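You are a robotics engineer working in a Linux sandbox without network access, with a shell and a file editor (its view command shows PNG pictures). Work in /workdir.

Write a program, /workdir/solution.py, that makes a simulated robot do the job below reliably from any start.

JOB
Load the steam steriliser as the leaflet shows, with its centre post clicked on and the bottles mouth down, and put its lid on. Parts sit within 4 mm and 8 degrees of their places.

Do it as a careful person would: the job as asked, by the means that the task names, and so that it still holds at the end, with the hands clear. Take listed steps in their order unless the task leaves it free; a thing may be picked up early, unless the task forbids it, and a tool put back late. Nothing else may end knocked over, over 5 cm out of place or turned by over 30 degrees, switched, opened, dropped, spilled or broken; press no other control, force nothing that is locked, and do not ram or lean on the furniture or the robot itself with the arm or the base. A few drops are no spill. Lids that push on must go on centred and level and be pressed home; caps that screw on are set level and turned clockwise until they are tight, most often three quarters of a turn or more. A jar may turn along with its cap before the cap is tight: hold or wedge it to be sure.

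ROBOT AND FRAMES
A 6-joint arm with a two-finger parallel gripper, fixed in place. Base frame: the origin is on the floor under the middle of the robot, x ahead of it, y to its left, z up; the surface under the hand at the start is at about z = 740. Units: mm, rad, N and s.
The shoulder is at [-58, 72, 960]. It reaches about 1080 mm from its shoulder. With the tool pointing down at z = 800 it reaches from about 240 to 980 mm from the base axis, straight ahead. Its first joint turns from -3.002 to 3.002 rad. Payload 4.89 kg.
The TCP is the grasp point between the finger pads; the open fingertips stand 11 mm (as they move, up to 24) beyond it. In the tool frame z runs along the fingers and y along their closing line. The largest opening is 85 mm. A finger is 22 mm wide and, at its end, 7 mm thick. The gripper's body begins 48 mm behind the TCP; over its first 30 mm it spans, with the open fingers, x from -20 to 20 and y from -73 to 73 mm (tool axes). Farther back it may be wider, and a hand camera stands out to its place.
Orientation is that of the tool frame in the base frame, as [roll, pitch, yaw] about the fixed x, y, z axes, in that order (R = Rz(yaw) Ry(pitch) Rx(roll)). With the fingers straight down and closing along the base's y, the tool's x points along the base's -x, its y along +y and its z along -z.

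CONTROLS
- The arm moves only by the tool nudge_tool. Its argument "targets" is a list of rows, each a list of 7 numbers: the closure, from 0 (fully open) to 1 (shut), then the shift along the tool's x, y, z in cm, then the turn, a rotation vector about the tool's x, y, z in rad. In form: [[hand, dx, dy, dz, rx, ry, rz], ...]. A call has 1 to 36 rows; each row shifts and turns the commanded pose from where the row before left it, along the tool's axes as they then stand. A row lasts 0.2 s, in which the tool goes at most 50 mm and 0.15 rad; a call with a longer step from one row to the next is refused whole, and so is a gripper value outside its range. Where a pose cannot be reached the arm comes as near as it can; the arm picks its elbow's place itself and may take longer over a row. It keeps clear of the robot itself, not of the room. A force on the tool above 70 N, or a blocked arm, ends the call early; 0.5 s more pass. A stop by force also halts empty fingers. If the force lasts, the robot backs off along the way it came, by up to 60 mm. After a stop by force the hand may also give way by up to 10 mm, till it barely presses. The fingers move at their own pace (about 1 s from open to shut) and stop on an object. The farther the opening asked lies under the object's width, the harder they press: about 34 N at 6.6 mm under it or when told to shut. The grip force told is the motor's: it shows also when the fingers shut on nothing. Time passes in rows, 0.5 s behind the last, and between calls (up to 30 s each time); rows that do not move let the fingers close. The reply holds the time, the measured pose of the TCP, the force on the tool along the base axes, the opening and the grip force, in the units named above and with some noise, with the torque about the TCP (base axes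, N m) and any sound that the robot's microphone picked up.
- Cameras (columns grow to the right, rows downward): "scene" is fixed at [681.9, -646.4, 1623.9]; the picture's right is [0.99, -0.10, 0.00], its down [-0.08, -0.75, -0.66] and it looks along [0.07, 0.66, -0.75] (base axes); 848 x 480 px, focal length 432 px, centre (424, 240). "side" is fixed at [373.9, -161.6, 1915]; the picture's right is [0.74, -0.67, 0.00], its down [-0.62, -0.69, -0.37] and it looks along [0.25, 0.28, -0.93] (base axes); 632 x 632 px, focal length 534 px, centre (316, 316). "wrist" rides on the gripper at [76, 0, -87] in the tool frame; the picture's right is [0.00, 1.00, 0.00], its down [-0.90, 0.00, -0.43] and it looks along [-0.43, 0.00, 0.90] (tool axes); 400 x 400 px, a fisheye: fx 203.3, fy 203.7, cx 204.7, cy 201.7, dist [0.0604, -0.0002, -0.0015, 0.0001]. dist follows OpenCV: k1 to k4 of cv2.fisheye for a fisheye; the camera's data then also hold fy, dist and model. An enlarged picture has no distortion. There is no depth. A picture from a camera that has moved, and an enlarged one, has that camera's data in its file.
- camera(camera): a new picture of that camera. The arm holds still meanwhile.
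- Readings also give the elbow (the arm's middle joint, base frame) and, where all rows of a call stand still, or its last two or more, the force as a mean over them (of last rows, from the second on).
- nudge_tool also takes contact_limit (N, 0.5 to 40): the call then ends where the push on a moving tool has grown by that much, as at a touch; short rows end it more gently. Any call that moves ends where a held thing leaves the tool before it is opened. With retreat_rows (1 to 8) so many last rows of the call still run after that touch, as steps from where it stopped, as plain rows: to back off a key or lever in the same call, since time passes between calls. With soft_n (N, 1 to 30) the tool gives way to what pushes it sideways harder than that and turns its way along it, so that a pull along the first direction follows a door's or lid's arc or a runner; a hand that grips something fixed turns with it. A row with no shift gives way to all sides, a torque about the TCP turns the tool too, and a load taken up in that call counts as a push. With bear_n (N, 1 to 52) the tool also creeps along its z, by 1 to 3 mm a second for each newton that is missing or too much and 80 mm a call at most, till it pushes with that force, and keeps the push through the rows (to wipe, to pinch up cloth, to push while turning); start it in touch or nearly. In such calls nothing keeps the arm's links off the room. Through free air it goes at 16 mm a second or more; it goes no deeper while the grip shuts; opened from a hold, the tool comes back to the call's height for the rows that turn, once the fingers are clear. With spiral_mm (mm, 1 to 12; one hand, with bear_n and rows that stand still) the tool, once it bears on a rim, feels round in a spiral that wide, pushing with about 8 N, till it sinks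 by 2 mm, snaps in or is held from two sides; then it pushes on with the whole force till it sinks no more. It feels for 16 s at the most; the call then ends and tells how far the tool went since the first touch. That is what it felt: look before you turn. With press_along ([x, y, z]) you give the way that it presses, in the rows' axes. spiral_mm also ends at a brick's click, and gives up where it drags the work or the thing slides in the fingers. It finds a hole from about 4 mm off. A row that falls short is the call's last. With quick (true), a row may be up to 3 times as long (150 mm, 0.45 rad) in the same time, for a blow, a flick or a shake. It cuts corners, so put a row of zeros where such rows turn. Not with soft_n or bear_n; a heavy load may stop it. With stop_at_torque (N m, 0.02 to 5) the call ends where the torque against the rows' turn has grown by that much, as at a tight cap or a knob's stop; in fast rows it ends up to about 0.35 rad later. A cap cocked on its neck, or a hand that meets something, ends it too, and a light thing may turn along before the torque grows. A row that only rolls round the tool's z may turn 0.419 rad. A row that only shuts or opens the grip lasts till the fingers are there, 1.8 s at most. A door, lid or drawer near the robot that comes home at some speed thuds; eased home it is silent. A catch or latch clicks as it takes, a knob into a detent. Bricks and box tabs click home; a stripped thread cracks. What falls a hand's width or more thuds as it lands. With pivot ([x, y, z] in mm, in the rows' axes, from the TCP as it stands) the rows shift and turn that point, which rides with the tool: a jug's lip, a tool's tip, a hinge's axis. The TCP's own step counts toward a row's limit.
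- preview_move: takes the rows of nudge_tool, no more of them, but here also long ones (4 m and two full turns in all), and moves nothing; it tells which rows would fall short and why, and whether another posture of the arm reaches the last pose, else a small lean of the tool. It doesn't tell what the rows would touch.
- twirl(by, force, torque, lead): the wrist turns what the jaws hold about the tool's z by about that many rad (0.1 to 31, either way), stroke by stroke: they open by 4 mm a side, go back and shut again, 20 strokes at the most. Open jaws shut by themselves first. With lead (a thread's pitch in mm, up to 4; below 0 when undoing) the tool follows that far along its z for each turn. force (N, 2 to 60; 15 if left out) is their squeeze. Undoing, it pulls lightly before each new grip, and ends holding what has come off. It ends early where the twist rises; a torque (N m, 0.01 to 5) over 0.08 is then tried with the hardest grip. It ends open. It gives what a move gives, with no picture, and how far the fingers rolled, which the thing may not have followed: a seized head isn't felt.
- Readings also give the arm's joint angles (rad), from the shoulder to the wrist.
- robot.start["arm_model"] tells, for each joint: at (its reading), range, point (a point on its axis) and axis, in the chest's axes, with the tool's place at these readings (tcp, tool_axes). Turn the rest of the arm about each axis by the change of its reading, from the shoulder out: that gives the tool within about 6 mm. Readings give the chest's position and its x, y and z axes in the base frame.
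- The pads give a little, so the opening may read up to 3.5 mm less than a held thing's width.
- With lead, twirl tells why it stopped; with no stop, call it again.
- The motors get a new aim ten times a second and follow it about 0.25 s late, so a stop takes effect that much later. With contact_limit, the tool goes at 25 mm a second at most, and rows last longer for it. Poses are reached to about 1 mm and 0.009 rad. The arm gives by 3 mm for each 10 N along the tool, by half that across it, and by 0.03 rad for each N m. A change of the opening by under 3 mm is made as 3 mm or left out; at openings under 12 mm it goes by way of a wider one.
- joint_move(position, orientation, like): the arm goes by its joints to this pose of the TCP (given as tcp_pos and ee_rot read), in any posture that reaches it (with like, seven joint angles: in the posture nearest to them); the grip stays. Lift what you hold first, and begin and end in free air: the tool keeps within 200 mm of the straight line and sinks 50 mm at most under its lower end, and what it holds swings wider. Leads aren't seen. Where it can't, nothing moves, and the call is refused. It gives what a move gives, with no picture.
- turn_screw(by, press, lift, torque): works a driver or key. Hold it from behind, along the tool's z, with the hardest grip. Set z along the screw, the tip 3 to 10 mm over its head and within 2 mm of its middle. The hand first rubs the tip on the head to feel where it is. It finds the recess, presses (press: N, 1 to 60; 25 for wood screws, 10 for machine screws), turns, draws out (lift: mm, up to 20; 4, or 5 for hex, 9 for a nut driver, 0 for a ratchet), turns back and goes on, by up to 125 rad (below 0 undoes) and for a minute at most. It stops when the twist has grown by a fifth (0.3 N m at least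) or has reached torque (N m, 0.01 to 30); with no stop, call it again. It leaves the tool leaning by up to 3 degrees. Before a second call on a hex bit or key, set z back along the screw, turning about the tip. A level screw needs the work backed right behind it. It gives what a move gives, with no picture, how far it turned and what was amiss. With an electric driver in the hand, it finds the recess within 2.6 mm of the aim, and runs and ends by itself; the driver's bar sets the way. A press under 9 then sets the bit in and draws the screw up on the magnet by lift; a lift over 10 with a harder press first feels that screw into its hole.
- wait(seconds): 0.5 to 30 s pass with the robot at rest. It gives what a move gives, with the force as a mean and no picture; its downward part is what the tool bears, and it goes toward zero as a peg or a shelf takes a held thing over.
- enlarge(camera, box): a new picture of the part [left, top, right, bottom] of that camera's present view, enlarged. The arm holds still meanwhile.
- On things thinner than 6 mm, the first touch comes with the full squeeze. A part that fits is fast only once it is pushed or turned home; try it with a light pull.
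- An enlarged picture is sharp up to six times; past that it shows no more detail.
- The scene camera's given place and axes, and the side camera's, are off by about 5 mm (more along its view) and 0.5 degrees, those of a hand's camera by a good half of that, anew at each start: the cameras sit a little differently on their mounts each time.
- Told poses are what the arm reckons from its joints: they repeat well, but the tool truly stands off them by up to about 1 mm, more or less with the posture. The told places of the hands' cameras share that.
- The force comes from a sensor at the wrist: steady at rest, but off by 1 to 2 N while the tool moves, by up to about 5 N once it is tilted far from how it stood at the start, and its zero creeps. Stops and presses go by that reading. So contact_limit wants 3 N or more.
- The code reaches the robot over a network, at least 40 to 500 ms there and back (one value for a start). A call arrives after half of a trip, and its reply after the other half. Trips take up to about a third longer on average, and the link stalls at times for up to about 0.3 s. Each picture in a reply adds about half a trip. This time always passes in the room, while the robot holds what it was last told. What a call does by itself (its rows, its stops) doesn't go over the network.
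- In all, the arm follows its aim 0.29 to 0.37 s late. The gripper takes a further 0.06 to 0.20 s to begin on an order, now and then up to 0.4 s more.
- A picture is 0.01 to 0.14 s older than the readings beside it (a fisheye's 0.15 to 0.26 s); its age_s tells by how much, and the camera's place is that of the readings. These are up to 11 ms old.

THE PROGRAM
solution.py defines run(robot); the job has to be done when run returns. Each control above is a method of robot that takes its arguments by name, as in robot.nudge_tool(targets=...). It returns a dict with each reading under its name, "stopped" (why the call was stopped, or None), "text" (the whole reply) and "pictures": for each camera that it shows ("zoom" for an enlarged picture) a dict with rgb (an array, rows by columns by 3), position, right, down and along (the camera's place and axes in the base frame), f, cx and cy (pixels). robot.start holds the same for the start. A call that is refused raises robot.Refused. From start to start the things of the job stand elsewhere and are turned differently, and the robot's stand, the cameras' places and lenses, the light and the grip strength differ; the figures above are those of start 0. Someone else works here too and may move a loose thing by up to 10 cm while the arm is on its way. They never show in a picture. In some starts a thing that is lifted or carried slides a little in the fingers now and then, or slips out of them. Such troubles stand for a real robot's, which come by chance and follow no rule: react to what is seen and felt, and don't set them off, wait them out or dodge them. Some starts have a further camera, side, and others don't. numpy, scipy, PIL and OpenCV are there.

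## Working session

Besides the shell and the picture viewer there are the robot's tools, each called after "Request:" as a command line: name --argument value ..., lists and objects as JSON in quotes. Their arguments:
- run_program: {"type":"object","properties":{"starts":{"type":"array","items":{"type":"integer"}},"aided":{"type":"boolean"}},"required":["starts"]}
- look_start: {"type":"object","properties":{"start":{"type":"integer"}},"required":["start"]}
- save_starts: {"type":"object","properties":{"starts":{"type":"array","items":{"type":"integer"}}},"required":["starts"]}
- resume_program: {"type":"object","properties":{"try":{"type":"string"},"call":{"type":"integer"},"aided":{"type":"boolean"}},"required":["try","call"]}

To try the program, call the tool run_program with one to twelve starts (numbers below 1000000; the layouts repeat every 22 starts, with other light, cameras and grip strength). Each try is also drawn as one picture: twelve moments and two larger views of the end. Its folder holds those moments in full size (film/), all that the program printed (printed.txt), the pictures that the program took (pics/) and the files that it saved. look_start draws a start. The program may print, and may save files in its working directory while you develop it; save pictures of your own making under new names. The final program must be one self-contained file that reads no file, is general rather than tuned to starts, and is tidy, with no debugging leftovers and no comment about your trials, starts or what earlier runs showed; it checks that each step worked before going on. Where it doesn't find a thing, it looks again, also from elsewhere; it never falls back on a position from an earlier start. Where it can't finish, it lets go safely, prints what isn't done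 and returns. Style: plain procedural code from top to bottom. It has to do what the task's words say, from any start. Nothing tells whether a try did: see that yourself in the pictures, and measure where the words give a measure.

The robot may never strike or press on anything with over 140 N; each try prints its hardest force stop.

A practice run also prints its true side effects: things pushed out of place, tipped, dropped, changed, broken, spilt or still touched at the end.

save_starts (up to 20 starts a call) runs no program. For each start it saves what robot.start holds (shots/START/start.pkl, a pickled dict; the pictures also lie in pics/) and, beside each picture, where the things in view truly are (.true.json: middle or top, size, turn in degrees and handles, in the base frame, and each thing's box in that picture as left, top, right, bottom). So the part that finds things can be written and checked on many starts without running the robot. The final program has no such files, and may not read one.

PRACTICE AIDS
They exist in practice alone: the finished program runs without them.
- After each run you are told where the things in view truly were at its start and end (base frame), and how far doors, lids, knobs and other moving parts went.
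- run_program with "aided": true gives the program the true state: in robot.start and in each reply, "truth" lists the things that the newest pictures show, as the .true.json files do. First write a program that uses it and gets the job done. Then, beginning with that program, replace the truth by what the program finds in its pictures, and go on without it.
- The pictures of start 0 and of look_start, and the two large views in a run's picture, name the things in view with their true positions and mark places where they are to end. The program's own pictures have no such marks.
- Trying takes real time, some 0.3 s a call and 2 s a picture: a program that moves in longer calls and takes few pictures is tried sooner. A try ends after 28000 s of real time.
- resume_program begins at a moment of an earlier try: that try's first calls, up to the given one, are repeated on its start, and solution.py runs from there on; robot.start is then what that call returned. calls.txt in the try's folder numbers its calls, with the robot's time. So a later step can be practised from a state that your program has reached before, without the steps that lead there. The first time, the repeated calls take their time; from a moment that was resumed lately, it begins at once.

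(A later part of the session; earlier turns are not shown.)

```bash
cd /workdir && cat src/p4.py
```

```text
# ---------------------------------------------------------------- the map of the table

# Rings of wide pictures: distance from the robot, tilt of the hand, bearings about the base in degrees
SURVEYS = (((430, -0.15, (-25, 15, 55)), (540, 0.0, (50, 20, -10, -35)), (680, 0.3, (-38, -15, 8, 31, 54))),
           ((600, 0.15, (68, 42, 18, -3, -25, -48)), (460, -0.05, (-40, -5, 35, 72))),
           ((700, 0.45, (-50, -27, -4, 20, 43, 66)), (430, -0.3, (80, 35, -5, -45))))
SURVEY_HEIGHT = 1230.0


def survey_pose(distance, angle, tilt):
    return within_reach(hand_pose(np.r_[SHOULDER[:2], SURVEY_HEIGHT] + distance * heading(angle), angle, tilt))


def rough_bearing():
    """The direction in which the scene camera shows the teal trays."""
    for attempt in range(3):
        picture = world["robot"].camera(camera="scene")["pictures"]["scene"]
        view = {"eye": np.array(picture["position"]), "f": picture["f"], "centre": np.array([picture["cx"], picture["cy"]]),
                "axes": np.array([picture["right"], picture["down"], picture["along"]])}
        rgb = cv2.blur(picture["rgb"].astype(np.float32), (3, 3))
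        teal = (tint(rgb, "teal") > 0.2) & (np.abs(rgb[..., 1] - rgb[..., 2]) < 0.22 * rgb.max(2))
        places = on_level(view, np.argwhere(cv2.erode(teal.astype(np.uint8), disc(7)))[:, ::-1], TABLE + 10)
        places = places[(np.linalg.norm(places - SHOULDER, axis=1) < 1000) & (places[:, 0] > -100)]
        if len(places) > 100:
            return np.percentile(bearing(places), (5, 95)).mean()
        travel(survey_pose(450, 1.0 - attempt, 0))
    return bearing(world["pose"])


def wide_view():
    return make_view(world["robot"].enlarge(camera="wrist", box=[100, 70, 310, 280])["pictures"]["zoom"])


def survey(rings, middle):
    views = []
    for distance, tilt, angles in rings:
        for angle in middle + np.radians(angles):
            travel(survey_pose(distance, angle, tilt))
            views.append(wide_view())
            keep("survey", views[-1])  #dev
    return views


def add_things(views, kind, count):
    """Put things of a kind that the views show on the map, till it has so many."""
    for thing in recognise(views, kind):
        apart = all(level_distance(middle_of(thing), middle_of(other)) > max(30, PROFILE[other["kind"]][:, 0].max())
                    for other in world["things"])
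        if apart and number_of(kind) < count:
            world["things"].append(thing)


def map_table():
    """Find the leaflet and all the parts. Both trays count as racks until they are seen from close by."""
    wanted = {**COUNT, "rack": 2, "deck": 0}
    middle, views = rough_bearing(), []
    for rings in SURVEYS:
        views += survey(rings, middle)
        world["things"] = []
        add_things(views, "base", 1)
        if world["things"]:
            world.update(centre=known("base")["pos"], leaflet=find_leaflet(views, known("base")))
            middle = bearing(world["centre"])
        for kind, count in wanted.items():
            if number_of(kind) < count:
                add_things(views, kind, count)
        missing = [kind for kind, count in wanted.items() if number_of(kind) < count]
        log("missing", missing, world["leaflet"])  #dev
        if not missing and world["leaflet"]:
            return


def viewpoint(point, height, turn=0.0, back=0.0):
    """A pose about so high over a point and so far back from it, with the yaw about so far off its bearing."""
    yaws = bearing(point) + np.linspace(-2.6, 2.6, 27)
    poses = np.array([within_reach(hand_pose(point + (height + more) * UP - back * heading(yaw), yaw, back / 450))
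                      for more in (0, 50, 100, 160) for yaw in yaws])
    cost = awkwardness([poses], world["reply"]["finger_gap"], world["things"])
    return poses[np.argmin(10 * cost + np.abs(poses[:, 3] - bearing(point) - turn) + poses[:, 2] / 60)]


def inspect_tray(tray, kinds):
    """Tell from close by which of these kinds a tray is, where exactly, and how it is turned; whether that worked."""
    for height, turn in ((130, 0.0), (180, 1.5), (110, -1.5)):
        travel(viewpoint(tray["pos"], height, turn))
        view = look(tray["pos"], 125)
        found = fit_bare_tray(view, tray, kinds)
        keep("tray", view, found)  #dev
        if found:
            tray.update(found)
            return True
    return False


def calibrate(tray):
    """Find how the wrist camera sits on its mount, from a tray's holes as seen from all sides; whether that worked."""
    shots = []
    for height, turn in ((130, 0.0), (200, -0.8), (100, -2.3), (110, 2.3), (220, 1.2)):
        travel(viewpoint(tray["pos"], height, turn))
        view = look(tray["pos"], 115)
        found = fit_holes(view, tray, 25)
        keep("calibration", view, found)  #dev
        if found and len(found["holes"][0]) > 8:
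            shots.append((view, *found["holes"]))
            tray = found
    if len(shots) < 4:
        return False

    def misfit(values):
        holes = tray_holes(np.r_[values[6:8], TABLE], values[8])
        errors = [project(corrected(view, values[:6]), holes[index]) - pixels for view, index, pixels in shots]
        return np.r_[np.concatenate(errors).ravel(), values[:3] / 0.02, values[3:6] / 10]

    fit = least_squares(misfit, np.r_[np.zeros(6), tray["pos"][:2], tray["yaw"]], loss="soft_l1", f_scale=0.5)
    log("calibration", fit.x.round(4), np.percentile(np.abs(fit.fun), (50, 85)).round(2), [len(s[1]) for s in shots])  #dev
    if np.percentile(np.abs(fit.fun), 85) > 1.0:
        return False
    world["mount error"] = fit.x[:6]
    for thing in world["things"]:
        thing.update(fit_on_level([corrected(thing["view"], fit.x[:6])], thing, 10))
    return True


def take_stock():
    """Map the table, calibrate the wrist camera, and tell the rack from the deck."""
    for _ in range(3):
        map_table()
        trays = sorted(loose("rack"), key=lambda tray: abs(level_distance(tray["pos"], SHOULDER) - 520))
        if len(trays) == 2 and number_of("base") and (world["mount error"].any() or any(map(calibrate, trays))):
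            if all(inspect_tray(tray, STATIONS) for tray in trays) and number_of("deck") == 1:
                world["spots"] = [thing["pos"] for thing in loose("bottle")] + [
                    tray["pos"] + 50 * side for tray in trays for side in (0, *heading(np.arange(6) * np.pi / 3))]
                return
    raise Trouble("the base and its trays can't be made out")


def search(place):
    """Look at a place from three sides and bring the map up to date round it; the views."""
    over_base = level_distance(place, world["centre"]) < 125
    top = max([TABLE + 20] + [middle_of(thing)[2] for thing in world["things"] if over_base and "placed" in thing])
    place, views = np.r_[place[:2], top], []
    set_gap(OPEN)
    for turn in (0, 1.9, -1.9):
        travel(viewpoint(place, 250, turn, 90))
        views.append(look(place, 190))
        keep("search", views[-1])  #dev
    for thing in [thing for kind in COUNT for thing in loose(kind) if level_distance(middle_of(thing), place) < 150]:
        found = refit(views, thing)
        log("   refit", thing["kind"], (found["pos"] - thing["pos"]).round(1), round(found["support"], 2), round(found["seen"], 2))  #dev
        if found["support"] > 0.55:
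            thing.update(found)
        elif found["seen"] > 0.6:
            world["things"] = others(thing)
    for kind, count in COUNT.items():
        while number_of(kind) < count:
            found = rediscover(views, kind, place)
            if not found:
                break
            world["things"].append(found)
            log("found", kind, middle_of(found).round(), round(np.degrees(lean_of(found))), round(above_table(found)))  #dev
            check(found)  #dev
    return views


def find_again(kind):
    """Search where the map is in doubt, and then all over the table till no part of this kind is missing."""
    searched = [] if world["doubt"] is None else [world["doubt"]]
    views = search(world["doubt"]) if searched else []
    world["doubt"] = None
    for rings in ((), *SURVEYS):
        for sought in ("base", kind):
            if number_of(sought) < COUNT[sought]:
                views = survey(rings, bearing(world["centre"])) or views
                for point in leads(views, sought, world["centre"], 800)[:3] if views else []:
                    if number_of(sought) < COUNT[sought] and all(level_distance(point, place) > 50 for place in searched):
                        searched.append(point)
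                        search(point)


# ---------------------------------------------------------------- choosing grips

# How high on a standing part the fingertips grip, and how wide it is there
GRIP = {"rack": (8, 19.4), "deck": (8.5, 26), "lid": (187, 33.2), "post": (60, 22), "cover": (8, 53.4),
        "bottle": (72, 53.6), "teat": (4, 29.2), "ring": (2.5, 53), "cup": (8, 35.3), "soother": (13.5, 23)}
# The same for the middle of the pads on a fallen part, which leans by more than FALLEN
FALLEN_GRIP = {"post": (68, 22), "cover": (14, 53.4), "bottle": (62, 53.6), "teat": (4, 38), "ring": (8, 53),
               "cup": (6, 38.8), "soother": (12, 42)}
FALLEN, UPRIGHT = 0.7, 0.12
THIN = ("cover", "bottle", "teat", "cup")  # these are squeezed by 8 mm, the others with full force
# What a part goes on, how high on it, and from how much higher it is lowered
SEAT = {"rack": ("base", 50, 34), "post": ("rack", 4, 42), "cover": ("rack", 4, 32), "bottle": ("rack", 4, 62),
        "deck": ("rack", 116, 62), "teat": ("deck", 18.5, 34), "ring": ("deck", 4, 70), "cup": ("deck", 4, 34),
        "soother": ("deck", 4, 28), "lid": ("base", 52, 195)}
APPROACH = 65.0
MARGIN = 13.0  # by which the fingers open wider than a part


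def hold_of(thing):
    return FALLEN_GRIP[thing["kind"]] if lean_of(thing) > FALLEN and thing["kind"] in RESTS else GRIP[thing["kind"]]


def grip_pose(thing, yaw, tilt, roll, offset):
    """The pose in which the pads lie on both sides of a thing's axis, so far along it from the usual place."""
    height, width = hold_of(thing)
    pose = hand_pose(np.zeros(3), yaw, tilt, roll)
    axes = hand_axes(pose)
    anchor = thing["pos"] + thing["axis"] * (height + offset)
    if lean_of(thing) < FALLEN:
        sine, _, cosine = -axes @ thing["axis"]
        across, depth = 5.5 * np.clip(sine / 0.4, -1, 1), 3 + 3 * abs(sine)
        anchor += thing["axis"] * (FINGER_HALF_WIDTH * abs(sine) - across * sine + depth * cosine)
    else:
        corner = np.abs(axes[:2, 2]) @ [FINGER_HALF_WIDTH, width / 2 + 13]
        across, depth = 0.0, np.clip((anchor[2] - TABLE - 2.5 - corner) / -axes[2, 2], 3, 11)
    pose[:3] = anchor - [across, 0, fingertip(width) - depth] @ axes
    return pose


def as_held(thing, pos, axes):
    """A thing as the fingers of a tool at pos will hold it; they centre it."""
    held = in_tool(thing, pos, axes)
    return {**held, "pos": held["pos"] * [1, 0, 1], "axis": unit(held["axis"] * [1, 0, 1]), "width": hold_of(thing)[1]}


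def upright_tilt(held):
    """The tilt of the hand at which the held thing is upright."""
    return np.arctan2(-held["axis"][0], -held["axis"][2])


def seat_of(kind, angle):
    carrier, height, _ = SEAT[kind]
    return (known(carrier)["pos"] if angle is None else station(known(carrier), angle)) + height * UP


def seating_pose(held, seat, yaw):
    """The pose that stands the held thing upright on a seat."""
    pose = hand_pose(seat, yaw, upright_tilt(held))
    pose[:3] -= held["pos"] @ hand_axes(pose)
    return pose


def best_seating(held, seat, things):
    """The roomiest way to set the held thing on a seat: cost and pose."""
    kind, ahead = held["kind"], bearing(seat)
    yaws = ahead + np.radians(np.arange(-195, 196, 7.5))
    if kind == "deck":
        turn = known("rack")["yaw"] - in_room(held, seat, hand_axes(seating_pose(held, seat, 0.0)))["yaw"]
        yaws = ahead + wrap(turn - ahead, 2 * np.pi / 3) + np.arange(-1, 2) * 2 * np.pi / 3
    poses = np.array([seating_pose(held, seat, yaw) for yaw in yaws])
    stops = [poses, raised(poses, 20), raised(poses, SEAT[kind][2]), backed(poses, 30), backed(poses, APPROACH)]
    cost = awkwardness(stops, held["width"] + 10, things) + 0.05 * np.abs(yaws - ahead)
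    return cost.min(), poses[cost.argmin()]


def resting_pose(held, spot, yaw, lean):
    """The pose that brings the held thing down over a spot at a lean, till it or a finger nearly touches the table."""
    pose = hand_pose(np.zeros(3), yaw, upright_tilt(held) - np.sign(upright_tilt(held)) * lean)
    axes = hand_axes(pose)
    pose[:3] = on_table(held["kind"], spot, held["axis"] @ axes)["pos"] - held["pos"] @ axes
    pose[2] = max(pose[2], TABLE + 3.5 + np.abs(axes[::2, 2]) @ [FINGER_HALF_WIDTH, fingertip(held["width"])])
    return pose


def best_rest(held, things):
    """The roomiest way to put the held thing on the table, so that it will stand if that can be: cost and pose."""
    kind, profile = held["kind"], PROFILE[held["kind"]]
    rights_itself = 0.8 * np.arctan(2 * profile[1, 0] / profile[-1, 1]) if kind in RESTS else 0.1
    leans = [] if kind == "post" else [(lean, 2 * lean) for lean in np.arange(0, rights_itself, 0.12)]
    if kind in RESTS and kind != "ring":
        leans.append((np.radians(RESTS[kind][0]), 0 if kind == "post" else 6))
    spots = np.array(world["spots"])
    free = np.min([np.linalg.norm((spots - middle_of(thing))[:, :2], axis=1) - spread(thing) for thing in things], 0)
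    if world["leaflet"]:
        free = np.minimum(free, leaflet_distance(spots))
    free -= spread({"kind": kind, "axis": leaning(leans[-1][0], 0.0)})
    ways = [(i, turn) for i in np.argsort(-free)[:5] if free[i] > 8 for turn in np.radians(np.arange(-180, 181, 30))]
    best = (np.inf, None)
    for lean, price in leans:
        if ways and price < best[0]:
            poses = np.array([resting_pose(held, spots[i], bearing(spots[i]) + turn, lean) for i, turn in ways])
            cost = awkwardness([poses, raised(poses, 25), backed(poses, 30), backed(poses, APPROACH)], held["width"] + 10, things)
            cost += [price + 20 / free[i] + 0.1 * abs(turn) + abs(np.sin(turn)) * (lean > 1.5) for i, turn in ways]
            if cost.min() < best[0]:
                best = (cost.min(), poses[cost.argmin()])
    return best


def grip_choices(thing):
    """Ways to grip a thing, the plainest first: cost, yaws, and the tilt, roll and offset."""
    ahead, lean = bearing(thing["pos"]), lean_of(thing)
    any_yaw = ahead + np.radians(np.arange(-195, 196, 15))
    if lean < UPRIGHT:
        return [(3 * size, any_yaw, (tilt, 0, 0)) for size in np.arange(0, 1.25, 0.15) for tilt in {size, -size}]
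    azimuth = ahead + wrap(np.arctan2(*thing["axis"][1::-1]) - ahead)
    rolls = (0, -0.2, 0.2, -0.4, 0.4) if abs(lean - np.pi / 2) < 0.05 else (0,)
    offsets = (0, -19, 19) if thing["kind"] in ("post", "bottle") else (0,)
    choices = []
    for side, tilt, roll, offset in itertools.product((1, -1), np.arange(-1.35, 1, 0.15), rolls, offsets):
        yaws = any_yaw if lean > np.pi - UPRIGHT else azimuth + np.pi * np.array((-2, 0, 2) if side > 0 else (-1, 1))
        price = 1.2 * (tilt + side * lean / 2) ** 2 + 4 * abs(roll) + abs(offset) / 40
        choices.append((price, yaws, (tilt, roll, offset)))
    return sorted(choices, key=lambda choice: choice[0])


def closes_well(thing, pose):
    """Whether the fingers close on the intended place of a thing, and on nothing wider."""
    centres, radii, _ = hand_balls(hold_of(thing)[1])
    return (solid_distance(thing["kind"], thing["pos"], thing["axis"], pose[:3] + centres @ hand_axes(pose)) - radii).min() > -2


def best_grip(thing, seat):
    """The grip that is roomiest here and at the seat, or without one on the table: cost, and yaw, tilt, roll, offset."""
    best = (np.inf, None)
    for price, yaws, rest in grip_choices(thing):
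        if price >= best[0]:
            break
        poses = np.array([grip_pose(thing, yaw, *rest) for yaw in yaws])
        if not closes_well(thing, poses[0]):
            continue
        stops = [poses, backed(poses, 30), backed(poses, APPROACH), raised(poses, 30)]
        cost = awkwardness(stops, hold_of(thing)[1] + MARGIN, world["things"])
        cost += price + 0.05 * np.abs(yaws - bearing(thing["pos"]))
        for failed in world["failed grips"]:
            alike = (hand_axes(poses) * hand_axes(failed)).sum(2)[:, 1:].prod(1) ** 8
            cost += 4 * alike * (np.linalg.norm((poses - failed)[:, :3], axis=1) < 20)
        total, pose = cost.min(), poses[cost.argmin()]
        if total < best[0]:
            held = as_held(thing, pose[:3], hand_axes(pose))
            total += (best_rest(held, others(thing)) if seat is None else best_seating(held, seat, others(thing)))[0]
        if total < best[0]:
            best = (total, (pose[3], *rest))
    return best


# ---------------------------------------------------------------- picking up and setting down

def sight(thing, reach):
    """A thing fitted to a fresh picture; None if it isn't within reach of its place."""
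    view = look(middle_of(thing), size_of(thing) + 2 * reach + 5)
    if "yaw" in thing:
        found = fit_holes(view, thing, reach)
        keep("sight", view, found)  #dev
        return found
    found = fit_on_level([view], thing, reach)
    keep("sight", view, found)  #dev
    log("  sight", thing["kind"], (found["pos"] - thing["pos"]).round(1), round(found["support"], 2), round(found["seen"], 2))  #dev
    return found if found["support"] > 0.55 and found["seen"] > 0.3 else None


def pick_up(thing, grip, just_seen):
    kind, width = thing["kind"], hold_of(thing)[1]
    set_gap(width + MARGIN)
    travel(backed(grip_pose(thing, *grip), APPROACH))
    found = sight(thing, 8) or just_seen and thing
    if not found:
        world.update(things=others(thing), doubt=middle_of(thing))
        raise Trouble(f"the {kind} isn't where it was")
    turn = wrap(np.arctan2(*found["axis"][1::-1]) - np.arctan2(*thing["axis"][1::-1])) if abs(thing["axis"][2]) < 0.98 else 0
    thing.update(found)
    check(thing)  #dev
    pose = grip_pose(thing, grip[0] + turn, *grip[1:])
    shift(backed(pose, APPROACH - 15))
    gripped = feel(pose) < 2.5
    if gripped:
        shift(pose)
        gripped = width - 10 < set_gap(width - (8 if kind in THIN else 20)) < width + 4 and has_grip()
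    log("  gripped", kind, gripped, world["reply"]["finger_gap"], world["reply"]["finger_force"], (world["pose"] - pose)[:3].round(1))  #dev
    if not gripped:
        world["failed grips"].append(pose)
        world["doubt"] = middle_of(thing)
        set_gap(width + MARGIN)
        shift(backed(pose, APPROACH))
        raise Trouble(f"the fingers didn't get hold of the {kind}")
    world.update(held=as_held(thing, *world["tool"]), things=others(thing), clicked=False)
    shift(raised(pose, 30 if above_table(thing) < 20 else SEAT[kind][2]), 6)


def let_go():
    """Open the fingers and draw them back; the thing as it was left."""
    thing = in_room(world["held"], *world["tool"])
    world.update(held=None, things=world["things"] + [thing])
    set_gap(thing["width"] + 10)
    shift(backed(world["pose"], APPROACH), 8)
    return thing


def put_aside():
    """Put the held thing down at a roomy place on the table."""
    cost, pose = best_rest(world["held"], world["things"])
    if pose is None:
        raise Trouble(f"there is no room to put the {world['held']['kind']} down")
    log("  aside", round(cost, 1), pose.round(2), round(np.degrees(lean_of(in_room(world["held"], pose[:3], hand_axes(pose))))))  #dev
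    travel(raised(pose, 25))
    feel(raised(pose, -2))
    thing = let_go()
    thing.update(on_table(thing["kind"], middle_of(thing), thing["axis"] if lean_of(thing) > 1.5 else UP))


def press(force, depth):
    """Push down up to a force, by so much at most or till something clicks, and ease off; the push reached."""
    start, rest, down = world["pose"][2], send([[0] * 6] * 3)["mean force"][2], world["tool"][1] @ -UP
    for _ in range(30):
        push = send([[*0.2 * down, 0, 0, 0]] + [[0] * 6] * 3)["mean force"][2] - rest
        log("   press", round(world["pose"][2] - start, 1), round(push, 1))  #dev
        if world["clicked"] or push > force or start - world["pose"][2] > depth:
            break
    send([[*-max(push, 0) / 25 * down, 0, 0, 0]] + [[0] * 6] * 2)
    world["aim"] = world["tool"]
    return push


def set_down(angle):
    """Lower the held thing onto its seat by touch, let go, and look at it."""
    kind = world["held"]["kind"]
    carrier, lift = known(SEAT[kind][0]), SEAT[kind][2]
    yaw = best_seating(world["held"], seat_of(kind, angle), world["things"])[1][3]
    travel(raised(seating_pose(world["held"], seat_of(kind, angle), yaw), lift))
    if "yaw" in carrier and kind != "deck":
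        view = look(carrier["pos"], 110)
        found = fit_holes(view, carrier, 8)
        keep("carrier", view, found)  #dev
        log("  carrier", found and ((found["pos"] - carrier["pos"]).round(1), round(wrap(found["yaw"] - carrier["yaw"]), 3), len(found["holes"][0])))  #dev
        carrier.update(found or {})
    seat = seat_of(kind, angle)
    pose = seating_pose(world["held"], seat, yaw)
    shift(raised(pose, lift - 6))
    feel(raised(pose, -5))
    log("  short", (world["pose"] - pose).round(2))  #dev
    if kind in ("post", "lid"):
        world["clicked"] &= kind == "post"
        press(20, world["pose"][2] - pose[2] + 4)
    high = world["pose"][2] - pose[2]
    if high > 18:
        shift(raised(pose, lift))
        raise Trouble(f"the {kind} doesn't go down onto its place")
    thing = let_go()
    thing.update(pos=np.r_[thing["pos"][:2], seat[2]], axis=UP)
    if kind == "post":
        thing["pos"] = seat
        return
    found = sight(thing, 5)
    thing.update(found or {})
    log("  placed", kind, round(high, 1), (thing["pos"] - seat).round(1))  #dev
    check(thing)  #dev
    if not found or abs(high) > 3 or not is_seated(thing, seat):
        world["doubt"] = middle_of(thing)


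def is_seated(thing, seat):
    if thing["kind"] in STATIONS and "yaw" not in thing:
        return False
    if thing["kind"] == "deck" and abs(wrap(thing["yaw"] - known("rack")["yaw"], 2 * np.pi / 3)) > 0.09:
        return False
    return level_distance(thing["pos"], seat) < 3.5 and abs(thing["pos"][2] - seat[2]) < 2.5 and lean_of(thing) < UPRIGHT


def latch(post):
    """Press on the post's tip, unless it has clicked on already; whether it is home."""
    if world["clicked"]:
        return True
    set_gap(0)
    top = hand_pose(post["pos"] + (PROFILE["post"][-1, 1] + fingertip(0)) * UP, bearing(post["pos"]))
    travel(raised(top, 30))
    feel(raised(top, -5))
    push = press(40, world["pose"][2] - top[2] + 6)
    home = world["clicked"] or (push > 40 and abs(world["pose"][2] - top[2]) < 3)
    shift(raised(top, 30))
    return home


def inspect_base():
    base = known("base")
    travel(viewpoint(base["pos"] + 76 * heading(bearing(base["pos"])), 260))
    found = sight(base, 8)
    if not found:
        world["doubt"] = base["pos"]
        raise Trouble("the base isn't where it was")
    base.update(found)
    world["centre"] = base["pos"]
    check(base)  #dev


def move_part(kind, angle, just_seen):
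    """Take the handiest loose part of a kind to its seat, or else to a place on the table from which that can be done."""
    seat = seat_of(kind, angle)
    ready = [thing for thing in loose(kind) if kind == "post" or lean_of(thing) < UPRIGHT and (kind not in STATIONS or "yaw" in thing)]
    cost, grip, thing = min([(*best_grip(thing, seat), thing) for thing in ready], key=lambda plan: plan[0],
                            default=(np.inf, None, None))
    direct = grip is not None and (kind != "post" or cost < 3 or "width" in thing)
    if not direct:
        cost, grip, thing = min([(*best_grip(thing, None), thing) for thing in loose(kind)], key=lambda plan: plan[0])
    log(kind, angle, "direct" if direct else "aside", round(cost, 1), grip is not None and np.round(grip, 2), world["reply"]["t"])  #dev
    if grip is None:
        world["doubt"] = middle_of(thing)
        raise Trouble(f"the fingers have no room round the {kind}")
    pick_up(thing, grip, just_seen)
    if direct:
        set_down(angle)
    else:
        put_aside()


def load(kind, angle):
    """Get a part of this kind onto its seat, mending what goes wrong on the way."""
    for _ in range(12):
        try:
            if world["held"]:
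                put_aside()
            unsure = world["doubt"] is not None or not loose(kind)
            if unsure:
                find_again(kind)
            if not loose(kind) or not number_of("base"):
                break
            for thing in loose(kind):
                if kind in STATIONS and (unsure or "yaw" not in thing) and lean_of(thing) < UPRIGHT:
                    inspect_tray(thing, [kind])
                if is_seated(thing, seat_of(kind, angle)):
                    if kind == "post" and not latch(thing):
                        world.update(things=others(thing), doubt=middle_of(thing))
                        raise Trouble("the post didn't click on")
                    thing["placed"] = known("base")["placed"] = True
                    return
            if kind == "rack":
                inspect_base()
            move_part(kind, angle, unsure)
        except Trouble as trouble:
            print(f"{trouble}; trying again")
    raise Trouble(f"the {kind} can't be " + ("got onto its place" if loose(kind) else "found"))


def withdraw():
    """Put down what is still held, and take the hand clear."""
    try:
        if world["held"]:
            put_aside()
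        travel(within_reach(raised(world["pose"], 60)))
    except Trouble as trouble:
        print(trouble)
        if world["held"]:
            feel(raised(world["pose"], -above_table(in_room(world["held"], *world["tool"]))))
            let_go()


STEPS = ([("rack", None), ("post", None)] + [("cover", angle) for angle in STATIONS["rack"]["mound"]]
         + [("bottle", angle) for angle in STATIONS["rack"]["peg"]] + [("deck", None)]
         + [(kind, angle) for kind in ("teat", "ring") for angle in STATIONS["deck"]["plinth"]]
         + [("cup", angle) for angle in STATIONS["deck"]["boss"]]
         + [("soother", angle) for angle in STATIONS["deck"]["socket"]] + [("lid", None)])


def begin(robot):
    lens = robot.start["pictures"]["wrist"]
    world.update({"robot": robot, "lens": lens, "cast": colour_cast(lens["rgb"]), "mount error": np.zeros(6), "closure": 0.0,
                  "held": None, "things": [], "leaflet": None, "doubt": None, "clicked": False, "failed grips": []})
    take_reading(robot.start)
    pos, axes = world["aim"] = world["tool"]
    world["mount"] = axes @ (lens["position"] - pos), np.array([lens["right"], lens["down"], lens["along"]]) @ axes.T


def run(robot):
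    begin(robot)
    steps = list(STEPS)
    try:
        take_stock()
        while steps:
            load(*steps[0])
            steps.pop(0)
        print("The steriliser is loaded and its lid is on.")
    except Trouble as trouble:
        print(f"Giving up: {trouble}. Not done:", ", ".join(kind for kind, _ in steps))
    withdraw()
```

```bash
cd /workdir && cat src/p3.py
```

```text
# ---------------------------------------------------------------- pictures

def colour_cast(rgb):
    """The colour of the light, from the nearly grey pixels of a picture."""
    pixels = rgb[rgb[..., 1] > 40].astype(np.float32)
    ratios = pixels / pixels[:, 1:2]
    return np.median(ratios[np.abs(ratios - 1).max(1) < 0.22], 0)


def make_view(picture):
    """A distortion-free picture with its camera's pose, as told and as calibrated, and what the hand hides."""
    axes = Rotation.from_matrix([picture["right"], picture["down"], picture["along"]]).as_matrix()
    view = {"rgb": cv2.GaussianBlur(picture["rgb"] / world["cast"], (0, 0), 0.7),
            "told": (np.array(picture["position"], float), axes), "f": picture["f"],
            "centre": np.array([picture["cx"], picture["cy"]]), "hidden": np.zeros(picture["rgb"].shape[:2], np.uint8)}
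    view = corrected(view, world["mount error"])
    (pos, axes), gap = world["tool"], world["reply"]["finger_gap"]
    tip = fingertip(gap)
    for side in (-1, 1):
        corners = np.array([(x, side * (gap / 2 + out), tip - behind) for x in (-13, 13)
                            for out, behind in ((-1, -1.5), (9, -1.5), (33, 42), (33, 70), (-1, 70))])
        finger = np.clip(project(view, pos + corners @ axes), -4000, 4000).astype(np.int32)
        cv2.fillConvexPoly(view["hidden"], cv2.convexHull(finger), 1)
    return view


def look(point, radius):
    """An enlarged picture of the wrist camera that shows a ball of this radius round a point."""
    lens, (pos, axes), (eye, camera) = world["lens"], world["tool"], world["mount"]
    ray = camera @ (axes @ (point - pos) - eye)
    angle = np.arctan2(np.hypot(*ray[:2]), ray[2])
    centre = [lens["cx"], lens["cy"]] + lens["f"] * angle * (1 + lens["dist"][0] * angle ** 2) * unit(ray[:2])
    half = np.clip(lens["f"] * np.arcsin(min(radius / np.linalg.norm(ray), 1)), 34, 130)
    centre = np.clip(centre, half + 10, 390 - half)
    box = [int(side) for side in (*(centre - half), *(centre + half))]
    return make_view(world["robot"].enlarge(camera="wrist", box=box)["pictures"]["zoom"])


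def corrected(view, error):
    eye, axes = view["told"]
    return {**view, "eye": eye + error[3:] @ axes, "axes": Rotation.from_rotvec(error[:3]).as_matrix() @ axes}


def project(view, points):
    local = (points - view["eye"]) @ view["axes"].T
    return view["centre"] + view["f"] * local[..., :2] / np.maximum(local[..., 2:], 1)


def on_level(view, pixels, z):
    """Where the rays through pixels meet the height z."""
    flat = (np.asarray(pixels, float) - view["centre"]) / view["f"]
    rays = np.concatenate([flat, np.ones_like(flat[..., :1])], -1) @ view["axes"]
    return view["eye"] + rays * (z - view["eye"][2]) / np.minimum(rays[..., 2:], -1e-3)


def in_picture(view, pixels):
    return ((pixels > 2) & (pixels < np.array(view["rgb"].shape[1::-1]) - 3)).all(-1)


def sample(image, pixels):
    grid = pixels.reshape(-1, pixels.shape[-2], 2).astype(np.float32)
    values = cv2.remap(image, grid[..., 0], grid[..., 1], cv2.INTER_LINEAR, borderMode=cv2.BORDER_REPLICATE)
    return values.reshape(pixels.shape[:-1] + image.shape[2:])


def shade(rgb, colour):
    """How much of a colour the pixels hold."""
    r, g, b = np.moveaxis(rgb, -1, 0)
    if colour == "teal":
        return np.minimum(g, b) - r
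    if colour == "green":
        return g - np.maximum(r, b)
    if colour == "yellow":
        return np.minimum(r, g) - b
    if colour == "purple":
        return np.minimum(r + 0.3 * (b - g), b) - g
    return np.minimum(np.minimum(r, g), b)


def tint(rgb, colour):
    """The same, free of brightness."""
    return shade(rgb, colour) / (rgb.max(-1) + 15)


def from_above(view, centre, z, half, step):
    """The picture as laid out on the height z, and the place of each of its pixels."""
    ticks = np.arange(-half, half + step / 2, step)
    x, y = np.meshgrid(centre[0] + ticks, centre[1] + ticks)
    places = np.stack([x, y, np.full_like(x, z)], -1)
    pixels = project(view, places)
    return sample(view["rgb"], pixels), places, in_picture(view, pixels)


def outline(name, pos, axis, eye):
    """Points on the outer outline of a round piece as seen from eye, and their normals."""
    profile = PROFILE[name]
    size = max(2 * profile[:, 0].max(), np.ptp(profile[:, 1]))
    spacing = size / 40
    height = (eye - pos) @ axis
    toward = eye - pos - height * axis + 1e-6
    away = np.linalg.norm(toward)
    frame = np.array([toward / away, np.cross(axis, toward / away), axis])
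    step = np.diff(profile, axis=0)
    normal = unit(np.c_[step[:, 1], -step[:, 0]])
    level = normal[:, 1] * height - (normal * profile[:-1]).sum(1)
    found = []
    for i in range(len(step)):
        if abs(level[i]) < abs(normal[i, 0] * away):
            angle = np.arccos(-level[i] / (normal[i, 0] * away))
            count = int(np.linalg.norm(step[i]) / spacing) + 1
            found += [(side * angle, *(profile[i] + step[i] * (k + 0.5) / count), *normal[i])
                      for k in range(count) for side in (-1, 1)]
        if i and step[i - 1, 0] * step[i, 1] > step[i - 1, 1] * step[i, 0]:
            angles = np.linspace(0, 2 * np.pi, 2 * int(np.pi * profile[i, 0] / spacing) + 4, endpoint=False)
            below, above = (normal[j, 0] * away * np.cos(angles) + level[j] for j in (i - 1, i))
            found += [(angle, *profile[i], *(abs(b) * normal[i - 1] + abs(a) * normal[i]))
                      for angle, a, b in zip(angles, below, above) if a * b < 0]
    angle, r, z, outward, upward = np.array(found).T
    points = r[:, None] * heading(angle) + z[:, None] * UP
    normals = unit(outward[:, None] * heading(angle) + upward[:, None] * UP)
    sight = unit([away, 0, height] - points)[:, None] * np.linspace(-size, size, 100)[:, None]
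    sight += (points + 0.3 * normals)[:, None]
    outer = ~within(profile, np.hypot(sight[..., 0], sight[..., 1]), sight[..., 2]).any(1)
    return pos + points[outer] @ frame, normals[outer] @ frame


def masked(view, things):
    """The view with these things counted as hiding what lies behind them."""
    hidden = view["hidden"].copy()
    for thing in things:
        for name, pos in solids(thing):
            rim = project(view, outline(name, pos, thing["axis"], view["eye"])[0])
            cv2.fillConvexPoly(hidden, cv2.convexHull(np.clip(rim, -4000, 4000).astype(np.int32)), 1)
    return {**view, "hidden": hidden}


def shows(view, points):
    """Which points are in the picture and not hidden."""
    pixels = project(view, points)
    return in_picture(view, pixels) & (sample(view["hidden"], pixels) == 0)


def edges_near(image, pixels, outward, reach):
    """For each outline point: the way in pixels to the best edge, and its step."""
    ticks = np.arange(-reach - 1.5, reach + 1.6, 0.5)
    values = sample(image, pixels[:, None] + outward[:, None] * ticks[:, None])
    steps, ticks = values[:, :-4] - values[:, 4:], ticks[2:-2]
    best = 1 + np.argmax((steps * np.exp(-0.5 * (ticks / reach) ** 2))[:, 1:-1], 1)
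    before, peak, after = (steps[np.arange(len(best)), best + k] for k in (-1, 0, 1))
    return ticks[best] + np.clip(0.25 * (before - after) / np.minimum(before - 2 * peak + after, -1e-6), -1, 1), peak


def overlay(image, outlines, outward):
    """How well each of several outlines lies on edges."""
    steps = sample(image, outlines - outward) - sample(image, outlines + outward)
    return np.tanh(steps / (0.3 * np.percentile(np.abs(steps[::3]), 95) + 1)).mean(1)


def fit_outline(views, thing, freedoms):
    """Fit a thing's outline to one or more views.

    Each freedom is (shift, turn, range): a way in which the thing may be off, and by how
    much. Returns the fitted thing with its "support", the share of its visible outline
    that lies on an edge, and "seen", the share that is visible.
    """
    name, pivot, pos, axis = shown(thing), middle_of(thing), thing["pos"], thing["axis"]
    views = [view for view in views if in_picture(view, project(view, pivot))]
    images = [shade(view["rgb"], COLOUR[thing["kind"]]) for view in views]
    shifts, turns, ranges = (np.array(column, float) for column in zip(*freedoms))
    ticks = np.linspace(-1, 1, (21, 15, 9, 5, 5)[len(ranges) - 1])
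    mixes = np.array(list(itertools.product(ticks, repeat=len(ranges))))
    total = np.zeros(len(ranges))
    for stage, extent in (("grid", 1), ("grid", 0.25), ("edges", 3), ("edges", 2), ("edges", 1.5), ("judge", 2)):
        rows, seen = [], []
        for view, image in zip(views, images):
            points, normals = outline(name, pos, axis, view["eye"])
            visible = shows(view, points)
            if visible.sum() < 15:
                continue
            seen.append(visible.mean())
            points, scale = points[visible], view["f"] / np.linalg.norm(pivot - view["eye"])
            pixels, fine = project(view, points), max(1.2, 0.5 * scale)
            outward = unit(project(view, points + 0.5 * normals[visible]) - pixels)
            flow = (project(view, points + 1e-3 * (shifts[:, None] + np.cross(turns[:, None], points - pivot))) - pixels) * 1e3
            if stage == "grid":
                width = max(1.2, 0.6 * scale * extent * ranges[0] * (ticks[1] - ticks[0]))
                rows.append(overlay(image, pixels[::2] + np.tensordot(mixes * extent * ranges, flow[:, ::2], 1), width * outward[::2]))
            else:
                offset, strength = edges_near(image, pixels, outward, extent * fine)
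                strong, light = np.percentile(strength, 75), np.median(sample(view["rgb"], pixels).max(1))
                rows.append(np.c_[strength > max(0.03 * light, 0.12 * strong), np.clip(strength / (0.6 * strong + 1e-6), 0, 1),
                                  offset / fine, (flow * outward).sum(2).T / fine])
        if not rows:
            return {**thing, "support": 0.0, "seen": 0.0}
        if stage == "grid":
            change = mixes[np.argmax(np.mean(rows, 0) - 0.02 * (mixes ** 2).sum(1))] * extent * ranges
        else:
            rows = np.concatenate(rows)
            (sharp, trust, offset), slopes = rows[:, :3].T, rows[:, 3:]
            if stage == "judge":
                return {**thing, "pos": pos, "axis": axis, "support": (sharp * (np.abs(offset) < 1)).mean(), "seen": max(seen)}
            change = np.zeros(len(ranges))
            for _ in range(5):
                weight = trust / (1 + ((offset - slopes @ change) / (0.4 * extent)) ** 2) ** 2
                change = np.linalg.solve(slopes.T * weight @ slopes + np.diag(20 / ranges ** 2),
                                         slopes.T @ (weight * offset) - 20 * total / ranges ** 2)
        total += change
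        turn = Rotation.from_rotvec(change @ turns)
        pos, axis = pivot + turn.apply(pos - pivot) + change @ shifts, turn.apply(axis)
        pivot = pivot + change @ shifts


def fit_on_level(views, thing, reach):
    """Fit a thing whose height is known and that may be off by reach; one that leans may be turned too."""
    freedoms = [((1, 0, 0), (0, 0, 0), reach), ((0, 1, 0), (0, 0, 0), reach)]
    if abs(thing["axis"][2]) < 0.98:
        freedoms.append(((0, 0, 0), UP, min(reach / size_of(thing), 0.4)))
    return fit_outline(views, thing, freedoms)


def fit_freely(views, thing, reach, lean):
    """Fit a thing that may be off by reach and by lean in any direction."""
    across = unit(np.cross(thing["axis"], [0.31, 0.95, 0.07]))
    freedoms = [(shift, (0, 0, 0), reach) for shift in np.eye(3)]
    if lean:
        freedoms += [((0, 0, 0), turn, lean) for turn in (across, np.cross(thing["axis"], across))]
    return fit_outline(views, thing, freedoms)


# ---------------------------------------------------------------- the trays and their holes

def hole_places(view, tray):
    """The places of the small round spots on a tray's plate."""
    image, places, seen = from_above(view, tray["pos"], tray["pos"][2] + PLATE, 110, 0.5)
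    radius = np.hypot(*np.mgrid[-10:11, -10:11]) * 0.5
    disc, rim = (mask.astype(np.float32) / mask.sum() for mask in (radius < 2.2, (radius > 3.4) & (radius < 4.6)))
    around = cv2.filter2D(image, -1, rim)
    spread = np.sqrt(np.maximum(cv2.filter2D(image ** 2, -1, rim) - around ** 2, 0).sum(2))
    contrast = np.linalg.norm(cv2.filter2D(image, -1, disc) - around, axis=2)
    score = (contrast - 1.5 * spread) * (tint(around, "teal") > 0.12) * seen
    peaks = (score > 0.06 * around.max(2) + 2) & (score == cv2.dilate(score, np.ones((11, 11), np.uint8)))
    found = []
    for row, col in np.argwhere(peaks[10:-10, 10:-10]) + 10:
        patch = np.s_[row - 10:row + 11, col - 10:col + 11]
        weight = np.linalg.norm(image[patch] - around[row, col], axis=2) / contrast[row, col]
        weight = np.clip(weight - 0.3, 0, 0.4) * (radius < 3.8)
        found.append((places[patch] * weight[..., None]).sum((0, 1)) / weight.sum())
    return np.array(found).reshape(-1, 3)


def tray_holes(pos, yaw):
    return pos + Rotation.from_rotvec(yaw * UP).apply(HOLES)


def fit_holes(view, tray, reach):
    """Fit a tray's place, and its yaw to the nearest sixth of a turn, to its holes; None if too few show.

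    Till the camera is calibrated, the tray may seem a little larger or smaller than it is.
    """
    spots = hole_places(view, tray) @ [1, 1j, 0]
    model, expected = HOLES @ [1, 1j, 0], tray["pos"] @ [1, 1j, 0]
    sizes = [1] if world["mount error"].any() else np.linspace(0.94, 1.06, 7)
    best = (4, None, None)
    for turn, size in itertools.product(np.radians(np.arange(-30, 30, 1.5)), sizes):
        factor = size * np.exp(1j * (tray.get("yaw", 0.0) + turn))
        centres = (spots[:, None] - factor * model).ravel()
        centres = centres[np.abs(centres - expected) < reach]
        votes = np.exp(-np.abs(centres[:, None] - centres) ** 2 / 3).sum(1) - 0.5 * abs(turn) * ("yaw" in tray)
        if votes.max(initial=0) > best[0]:
            best = (votes.max(), centres[votes.argmax()], factor)
    _, centre, factor = best
    if centre is None:
        return None
    for gate in (2.5, 1.5, 1.2):
        distance = np.abs(spots[:, None] - centre - factor * model)
        index, seen = distance.argmin(1)[distance.min(1) < gate], spots[distance.min(1) < gate]
        if len(index) < 5:
            return None
        factor = ((seen - seen.mean()) * model[index].conj()).sum() / model[index].var() / len(index)
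        factor /= abs(factor) if len(sizes) == 1 else 1
        centre = seen.mean() - factor * model[index].mean()
    pixels = project(view, np.c_[seen.real, seen.imag, np.full(len(seen), tray["pos"][2] + PLATE)])
    return {**tray, "pos": np.array([centre.real, centre.imag, tray["pos"][2]]), "yaw": np.angle(factor), "holes": (index, pixels)}


def station_match(view, tray):
    """How well the rims of a bare tray's stations lie on edges."""
    rims = {"peg": [(7, 46)], "mound": [(18, 16)], "plinth": [(18.5, 20)],
            "socket": [(13, 11), (16, 11)], "boss": [(9, 18.5)]}
    image = np.log(view["rgb"].mean(2) + 10)
    around = heading(np.linspace(0, 2 * np.pi, 40, endpoint=False))
    scores = []
    for name, pos in solids(tray)[2:]:
        for r, z in rims[name]:
            inner, outer = (sample(image, project(view, pos + z * UP + (r + d) * around)) for d in (-0.8, 0.8))
            scores.append(np.minimum(np.abs(inner - outer), 0.1).mean())
    return np.mean(scores)


def fit_bare_tray(view, tray, kinds):
    """Fit a tray with nothing on it, and tell which of these kinds it is and which way it is turned."""
    found = fit_holes(view, {key: tray[key] for key in ("kind", "pos", "axis")}, 25)
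    if found is None or len(found["holes"][0]) < 10:
        return None
    choices = [{**found, "kind": kind, "yaw": found["yaw"] + k * np.pi / 3} for kind in kinds for k in range(6)]
    return max(choices, key=lambda choice: station_match(view, choice))


# ---------------------------------------------------------------- finding things

LEAST_TINT = {"teal": 0.15, "green": 0.09, "yellow": 0.11, "purple": 0.07}


def disc(diameter):
    side = int(max(diameter, 1)) | 1
    return cv2.getStructuringElement(cv2.MORPH_ELLIPSE, (side, side))


def blob_guesses(view, kind):
    """Rough poses for upright things of a kind, from patches of their colour and size."""
    model = on_table(kind, np.zeros(3))
    width = 2 * PROFILE[shown(model)][:, 0].max()
    z = middle_of(model)[2] + (30 if kind == "base" else 0)
    scale = view["f"] / np.linalg.norm(on_level(view, (200, 200), z) - view["eye"])
    if COLOUR[kind] == "white":
        grey = shade(view["rgb"], "white")
        masks = [cv2.morphologyEx(binary_fill_holes(grey > level).astype(np.uint8), cv2.MORPH_OPEN,
                                  disc(0.55 * width * scale)) for level in np.geomspace(25, 200, 10)]
    else:
        strength = tint(view["rgb"], COLOUR[kind])
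        masks = [(strength > LEAST_TINT[COLOUR[kind]] * factor).astype(np.uint8) for factor in (1, 1.7)]
    guesses = []
    for mask in masks:
        for contour in cv2.findContours(mask, cv2.RETR_EXTERNAL, cv2.CHAIN_APPROX_NONE)[0]:
            if len(contour) < 12:
                continue
            shape = cv2.moments(cv2.convexHull(on_level(view, contour[:, 0], z)[:, :2].astype(np.float32)))
            if 0.4 < shape["m00"] / (np.pi * width ** 2 / 4) < (3.5 if kind == "lid" else 2.4):
                guess = on_table(kind, np.array([shape["m10"], shape["m01"]]) / shape["m00"])
                if all(level_distance(guess["pos"], other["pos"]) > 8 for other in guesses):
                    guesses.append(guess)
    return guesses


def post_guesses(view, z):
    """Rough poses for the post lying at the height z, from bright bars that are dark on both sides."""
    image, places, seen = from_above(view, on_level(view, (200, 200), z), z, 450, 3)
    grey = np.log(shade(image, "white") + 10)
    along, across = np.meshgrid(np.linspace(-45, 45, 7), (-21, 0, 21))
    rows, cols = np.nonzero(seen & (grey > cv2.blur(grey, (21, 21)) + 0.25))
    if not len(rows):
        return []
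    angles = np.radians(np.arange(0, 180, 6))
    scores = []
    for angle in angles:
        offsets = (along.reshape(-1, 1) * heading(angle) + across.reshape(-1, 1) * heading(angle + np.pi / 2))[:, :2] / 3
        values = sample(grey, np.c_[cols, rows][None] + offsets[:, None]).reshape(3, 7, -1)
        scores.append(np.sort(values[1] - np.maximum(values[0], values[2]), 0)[:4].mean(0))
    scores = np.array(scores)
    guesses = []
    while scores.max() > 0.4 and len(guesses) < 12:
        turn, spot = np.unravel_index(scores.argmax(), scores.shape)
        centre = places[rows[spot], cols[spot]]
        for axis in (leaning(np.radians(RESTS["post"][0]), angles[turn] + half) for half in (0, np.pi)):
            guesses += [centred("post", centre + axis * offset, axis) for offset in (-20, 0, 20)]
        scores[:, np.linalg.norm(places[rows, cols] - centre, axis=1) < 80] = 0
    return guesses


def looks_right(view, thing):
    """Whether the colours inside a fitted outline are those of its kind."""
    kind = thing["kind"]
    points, _ = outline(shown(thing), thing["pos"], thing["axis"], view["eye"])
    rim, centre = project(view, points), project(view, middle_of(thing))
    inside = sample(view["rgb"], np.concatenate([centre + (rim - centre) * k for k in (0.85, 0.7, 0.5)]))
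    outside = sample(view["rgb"], centre + (rim - centre) * 1.25)
    if COLOUR[kind] == "white":
        brighter = np.median(shade(inside, "white")) / np.median(shade(outside, "white") + 1)
        neutral = max(np.median(tint(inside, colour)) for colour in ("green", "teal", "purple")) < 0.07
        return neutral and brighter > (1.1 if kind == "bottle" else 1.5)
    strength = np.percentile(tint(inside, COLOUR[kind]), 70)
    if COLOUR[kind] in ("green", "yellow") and (strength > 0.3) != (kind in ("ring", "soother")):
        return False
    return strength > LEAST_TINT[COLOUR[kind]]


def sightings(view, kind):
    """The things of a kind that a view shows standing on the table; the post lies."""
    found = []
    for guess in post_guesses(view, TABLE + 15) if kind == "post" else blob_guesses(view, kind):
        if np.linalg.norm(guess["pos"][:2]) > 1400:
            continue
        thing = fit_on_level([view], guess, 15)
        if thing["support"] > 0.6 and thing["seen"] > 0.6 and looks_right(view, thing):
            found.append({**thing, "view": view})
    found.sort(key=lambda thing: -thing["support"])
    return [thing for i, thing in enumerate(found)
            if all(level_distance(middle_of(thing), middle_of(other)) > 35 for other in found[:i])]


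def find_leaflet(views, base):
    """The middle of the leaflet's lower edge and the direction behind it; None if it doesn't show."""
    width = np.linspace(-1, 1, 15)[:, None] * (LEAFLET_HALF_WIDTH - 8)
    slope = unit([0, LEAFLET_DEPTH, LEAFLET_HEIGHT])
    across = np.array([1.0, 0, 0])
    rim = [width * across] + [side * LEAFLET_HALF_WIDTH * across + np.linspace(15, 100, 4)[:, None] * slope for side in (-1, 1)]
    inward = np.repeat([slope, across, -across], [len(part) for part in rim], 0)
    rim = np.concatenate(rim)
    greys = [np.log(cv2.dilate(shade(view["rgb"], "white"), disc(3)) + 10) for view in views]
    best, spans = np.r_[base["pos"][:2], np.arctan2(base["pos"][1], base["pos"][0])], np.array([600, 600, 1.5])
    for counts, margin in (((41, 41, 31), 25), ((11, 11, 11), 8), ((9, 9, 9), 4)):
        grid = best + np.array(list(itertools.product(*(np.linspace(-1, 1, n) for n in counts)))) * spans
        grid = grid[((grid[:, :2] - base["pos"][:2]) * heading(grid[:, 2])[:, :2]).sum(1) > 100]
        back = heading(grid[:, 2])
        frames = np.stack([np.cross(back, UP), back, np.broadcast_to(UP, back.shape)], 1)
        foot = np.c_[grid[:, :2], np.full(len(grid), TABLE)][:, None]
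        inner, outer = (foot + (rim + side * margin * inward) @ frames for side in (1, -1))
        total, count = 0, 1e-3
        for view, grey in zip(views, greys):
            a, b = project(view, inner), project(view, outer)
            seen = in_picture(view, a) & in_picture(view, b)
            total, count = total + np.clip(sample(grey, a) - sample(grey, b), -0.7, 0.7) * seen, count + seen
        score = (total / count).mean(1)
        best, spans = grid[score.argmax()], 3 * spans / (np.array(counts) - 1)
    return (np.r_[best[:2], TABLE], heading(best[2])) if score.max() > 0.35 else None


def recognise(views, kind):
    """The things of a kind that the views show, the surest first."""
    groups = []
    for view in views:
        for thing in sightings(view, kind):
            if world["leaflet"] and leaflet_distance(middle_of(thing)[None])[0] < 0:
                continue
            thing["weight"] = (thing["support"] - 0.5) ** 2 * thing["seen"] * 500 / np.linalg.norm(thing["pos"] - view["eye"])
            for group in groups:
                if level_distance(middle_of(group[0]), middle_of(thing)) < 30:
                    group.append(thing)
                    break
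            else:
                groups.append([thing])
    groups.sort(key=lambda group: -sum(thing["weight"] for thing in group))
    return [max(group, key=lambda thing: thing["weight"]) for group in groups]



def suspects(views, kind, around, half):
    """Points near a place where the views agree on a patch of a kind's colour that the map doesn't explain.

    A bottle is told by its green stars.
    """
    colour = "green" if kind == "bottle" else COLOUR[kind]
    alike = [thing for thing in world["things"] if COLOUR[thing["kind"]] == colour or (colour, thing["kind"]) == ("green", "bottle")]
    radius, ticks = PROFILE["knob" if kind == "lid" else kind][:, 0].max(), np.arange(-half, half, 7.0)
    points = np.stack(np.meshgrid(around[0] + ticks, around[1] + ticks, TABLE + np.arange(12, 280, 12)), -1).reshape(-1, 3)
    low = points[:, 2] < TABLE + (70 if kind == "bottle" else 40)
    over_base = np.linalg.norm((points - world["centre"])[:, :2], axis=1) < 125
    points = points[points[:, 2] > TABLE + 185 if kind == "lid" else low | over_base]
    if world["leaflet"]:
        points = points[leaflet_distance(points) > 0]
    score = -(points[:, 2] - TABLE) / 2000
    for view in views:
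        size = radius * view["f"] / (view["eye"][2] - TABLE)
        strength = tint(view["rgb"], colour)
        mask = ((strength > LEAST_TINT[colour]) & (masked(view, alike)["hidden"] == 0)).astype(np.uint8)
        if kind == "bottle":
            mask = cv2.dilate(mask, disc(0.7 * size))
        share = cv2.GaussianBlur(mask.astype(np.float32), (0, 0), 0.7 * size)
        pixels = project(view, points)
        for first in range(0, len(points), 30000):
            part = np.s_[first:first + 30000]
            score[part] += shows(view, points[part]) * (sample(share, pixels[part]) - 0.1)
    found = []
    while len(found) < 4 and score.max(initial=0) > 0.2:
        found.append(points[score.argmax()])
        score[np.linalg.norm((points - found[-1]) * [1, 1, 0.3], axis=1) < 1.6 * radius] = 0
    return found


def identify(views, kind, point):
    """The pose, however it stands or lies, in which a thing with its middle near a point best fits the views."""
    def best(things):
        return max(things, key=lambda thing: thing["support"])

    def axes(leans, count):
        return [leaning(lean, azimuth) for lean in np.radians(leans)
                for azimuth in np.linspace(0, 2 * np.pi, max(round(count * np.sin(lean)), 1), endpoint=False)]

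    found = best(fit_on_level(views, on_table(kind, point, axis), 18) for axis in axes((0, *RESTS.get(kind, ())), 14))
    if found["support"] < 0.85:
        leans = (0, 45, 90, 135, 180) if kind in RESTS else (0,)
        free = best(fit_freely(views, centred(kind, point, axis), 12, 0.45 * (kind != "lid")) for axis in axes(leans, 8))
        free = fit_freely(views, free, 4, 0.15 * (kind != "lid"))
        if free["support"] > found["support"] + 0.1 and above_table(free) > -4:
            return free
    return found


def refit(views, thing):
    return fit_on_level(views, thing, 12) if above_table(thing) < 2 else fit_freely(views, thing, 8, 0)


def is_new(thing):
    return all(np.linalg.norm(middle_of(thing) - middle_of(other)) > 0.8 * size_of(other)
               for other in world["things"] if other["kind"] == thing["kind"])


def leads(views, kind, around, half):
    """Points at which the views may show a thing of this kind that isn't on the map."""
    points = [] if kind in ("post", "base") else suspects(views, kind, around, half)
    if COLOUR[kind] == "white":
        points += [middle_of(thing) for thing in recognise(views, kind) if is_new(thing)][:2]
    return points


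def rediscover(views, kind, around):
    """A thing of this kind that views from several sides show and the map lacks; None if there is none."""
    fits = (identify(views, kind, point) for point in leads(views, kind, around, 260))
    if kind == "post":
        fits = itertools.chain(fits, (fit_freely(views, fit_freely(views, fit_on_level(views[:1], guess, 15), 14, 0.35), 5, 0.1)
                                      for z in (75, 100) for guess in post_guesses(views[0], TABLE + z)
                                      if level_distance(middle_of(guess), world["centre"]) < 130))
    best = None
    for found in fits:
        showing = [view for view in views if shows(view, middle_of(found)[None])[0]]
        log("   fit", kind, middle_of(found).round(), round(np.degrees(lean_of(found))), round(above_table(found)), round(found["support"], 2), [int(looks_right(view, found)) for view in showing])  #dev
        if found["support"] > (best["support"] if best else 0.55) and is_new(found):
            if sum(looks_right(view, found) for view in showing) >= 2:
                best = found
                if best["support"] > 0.7:
                    break
    return best
```

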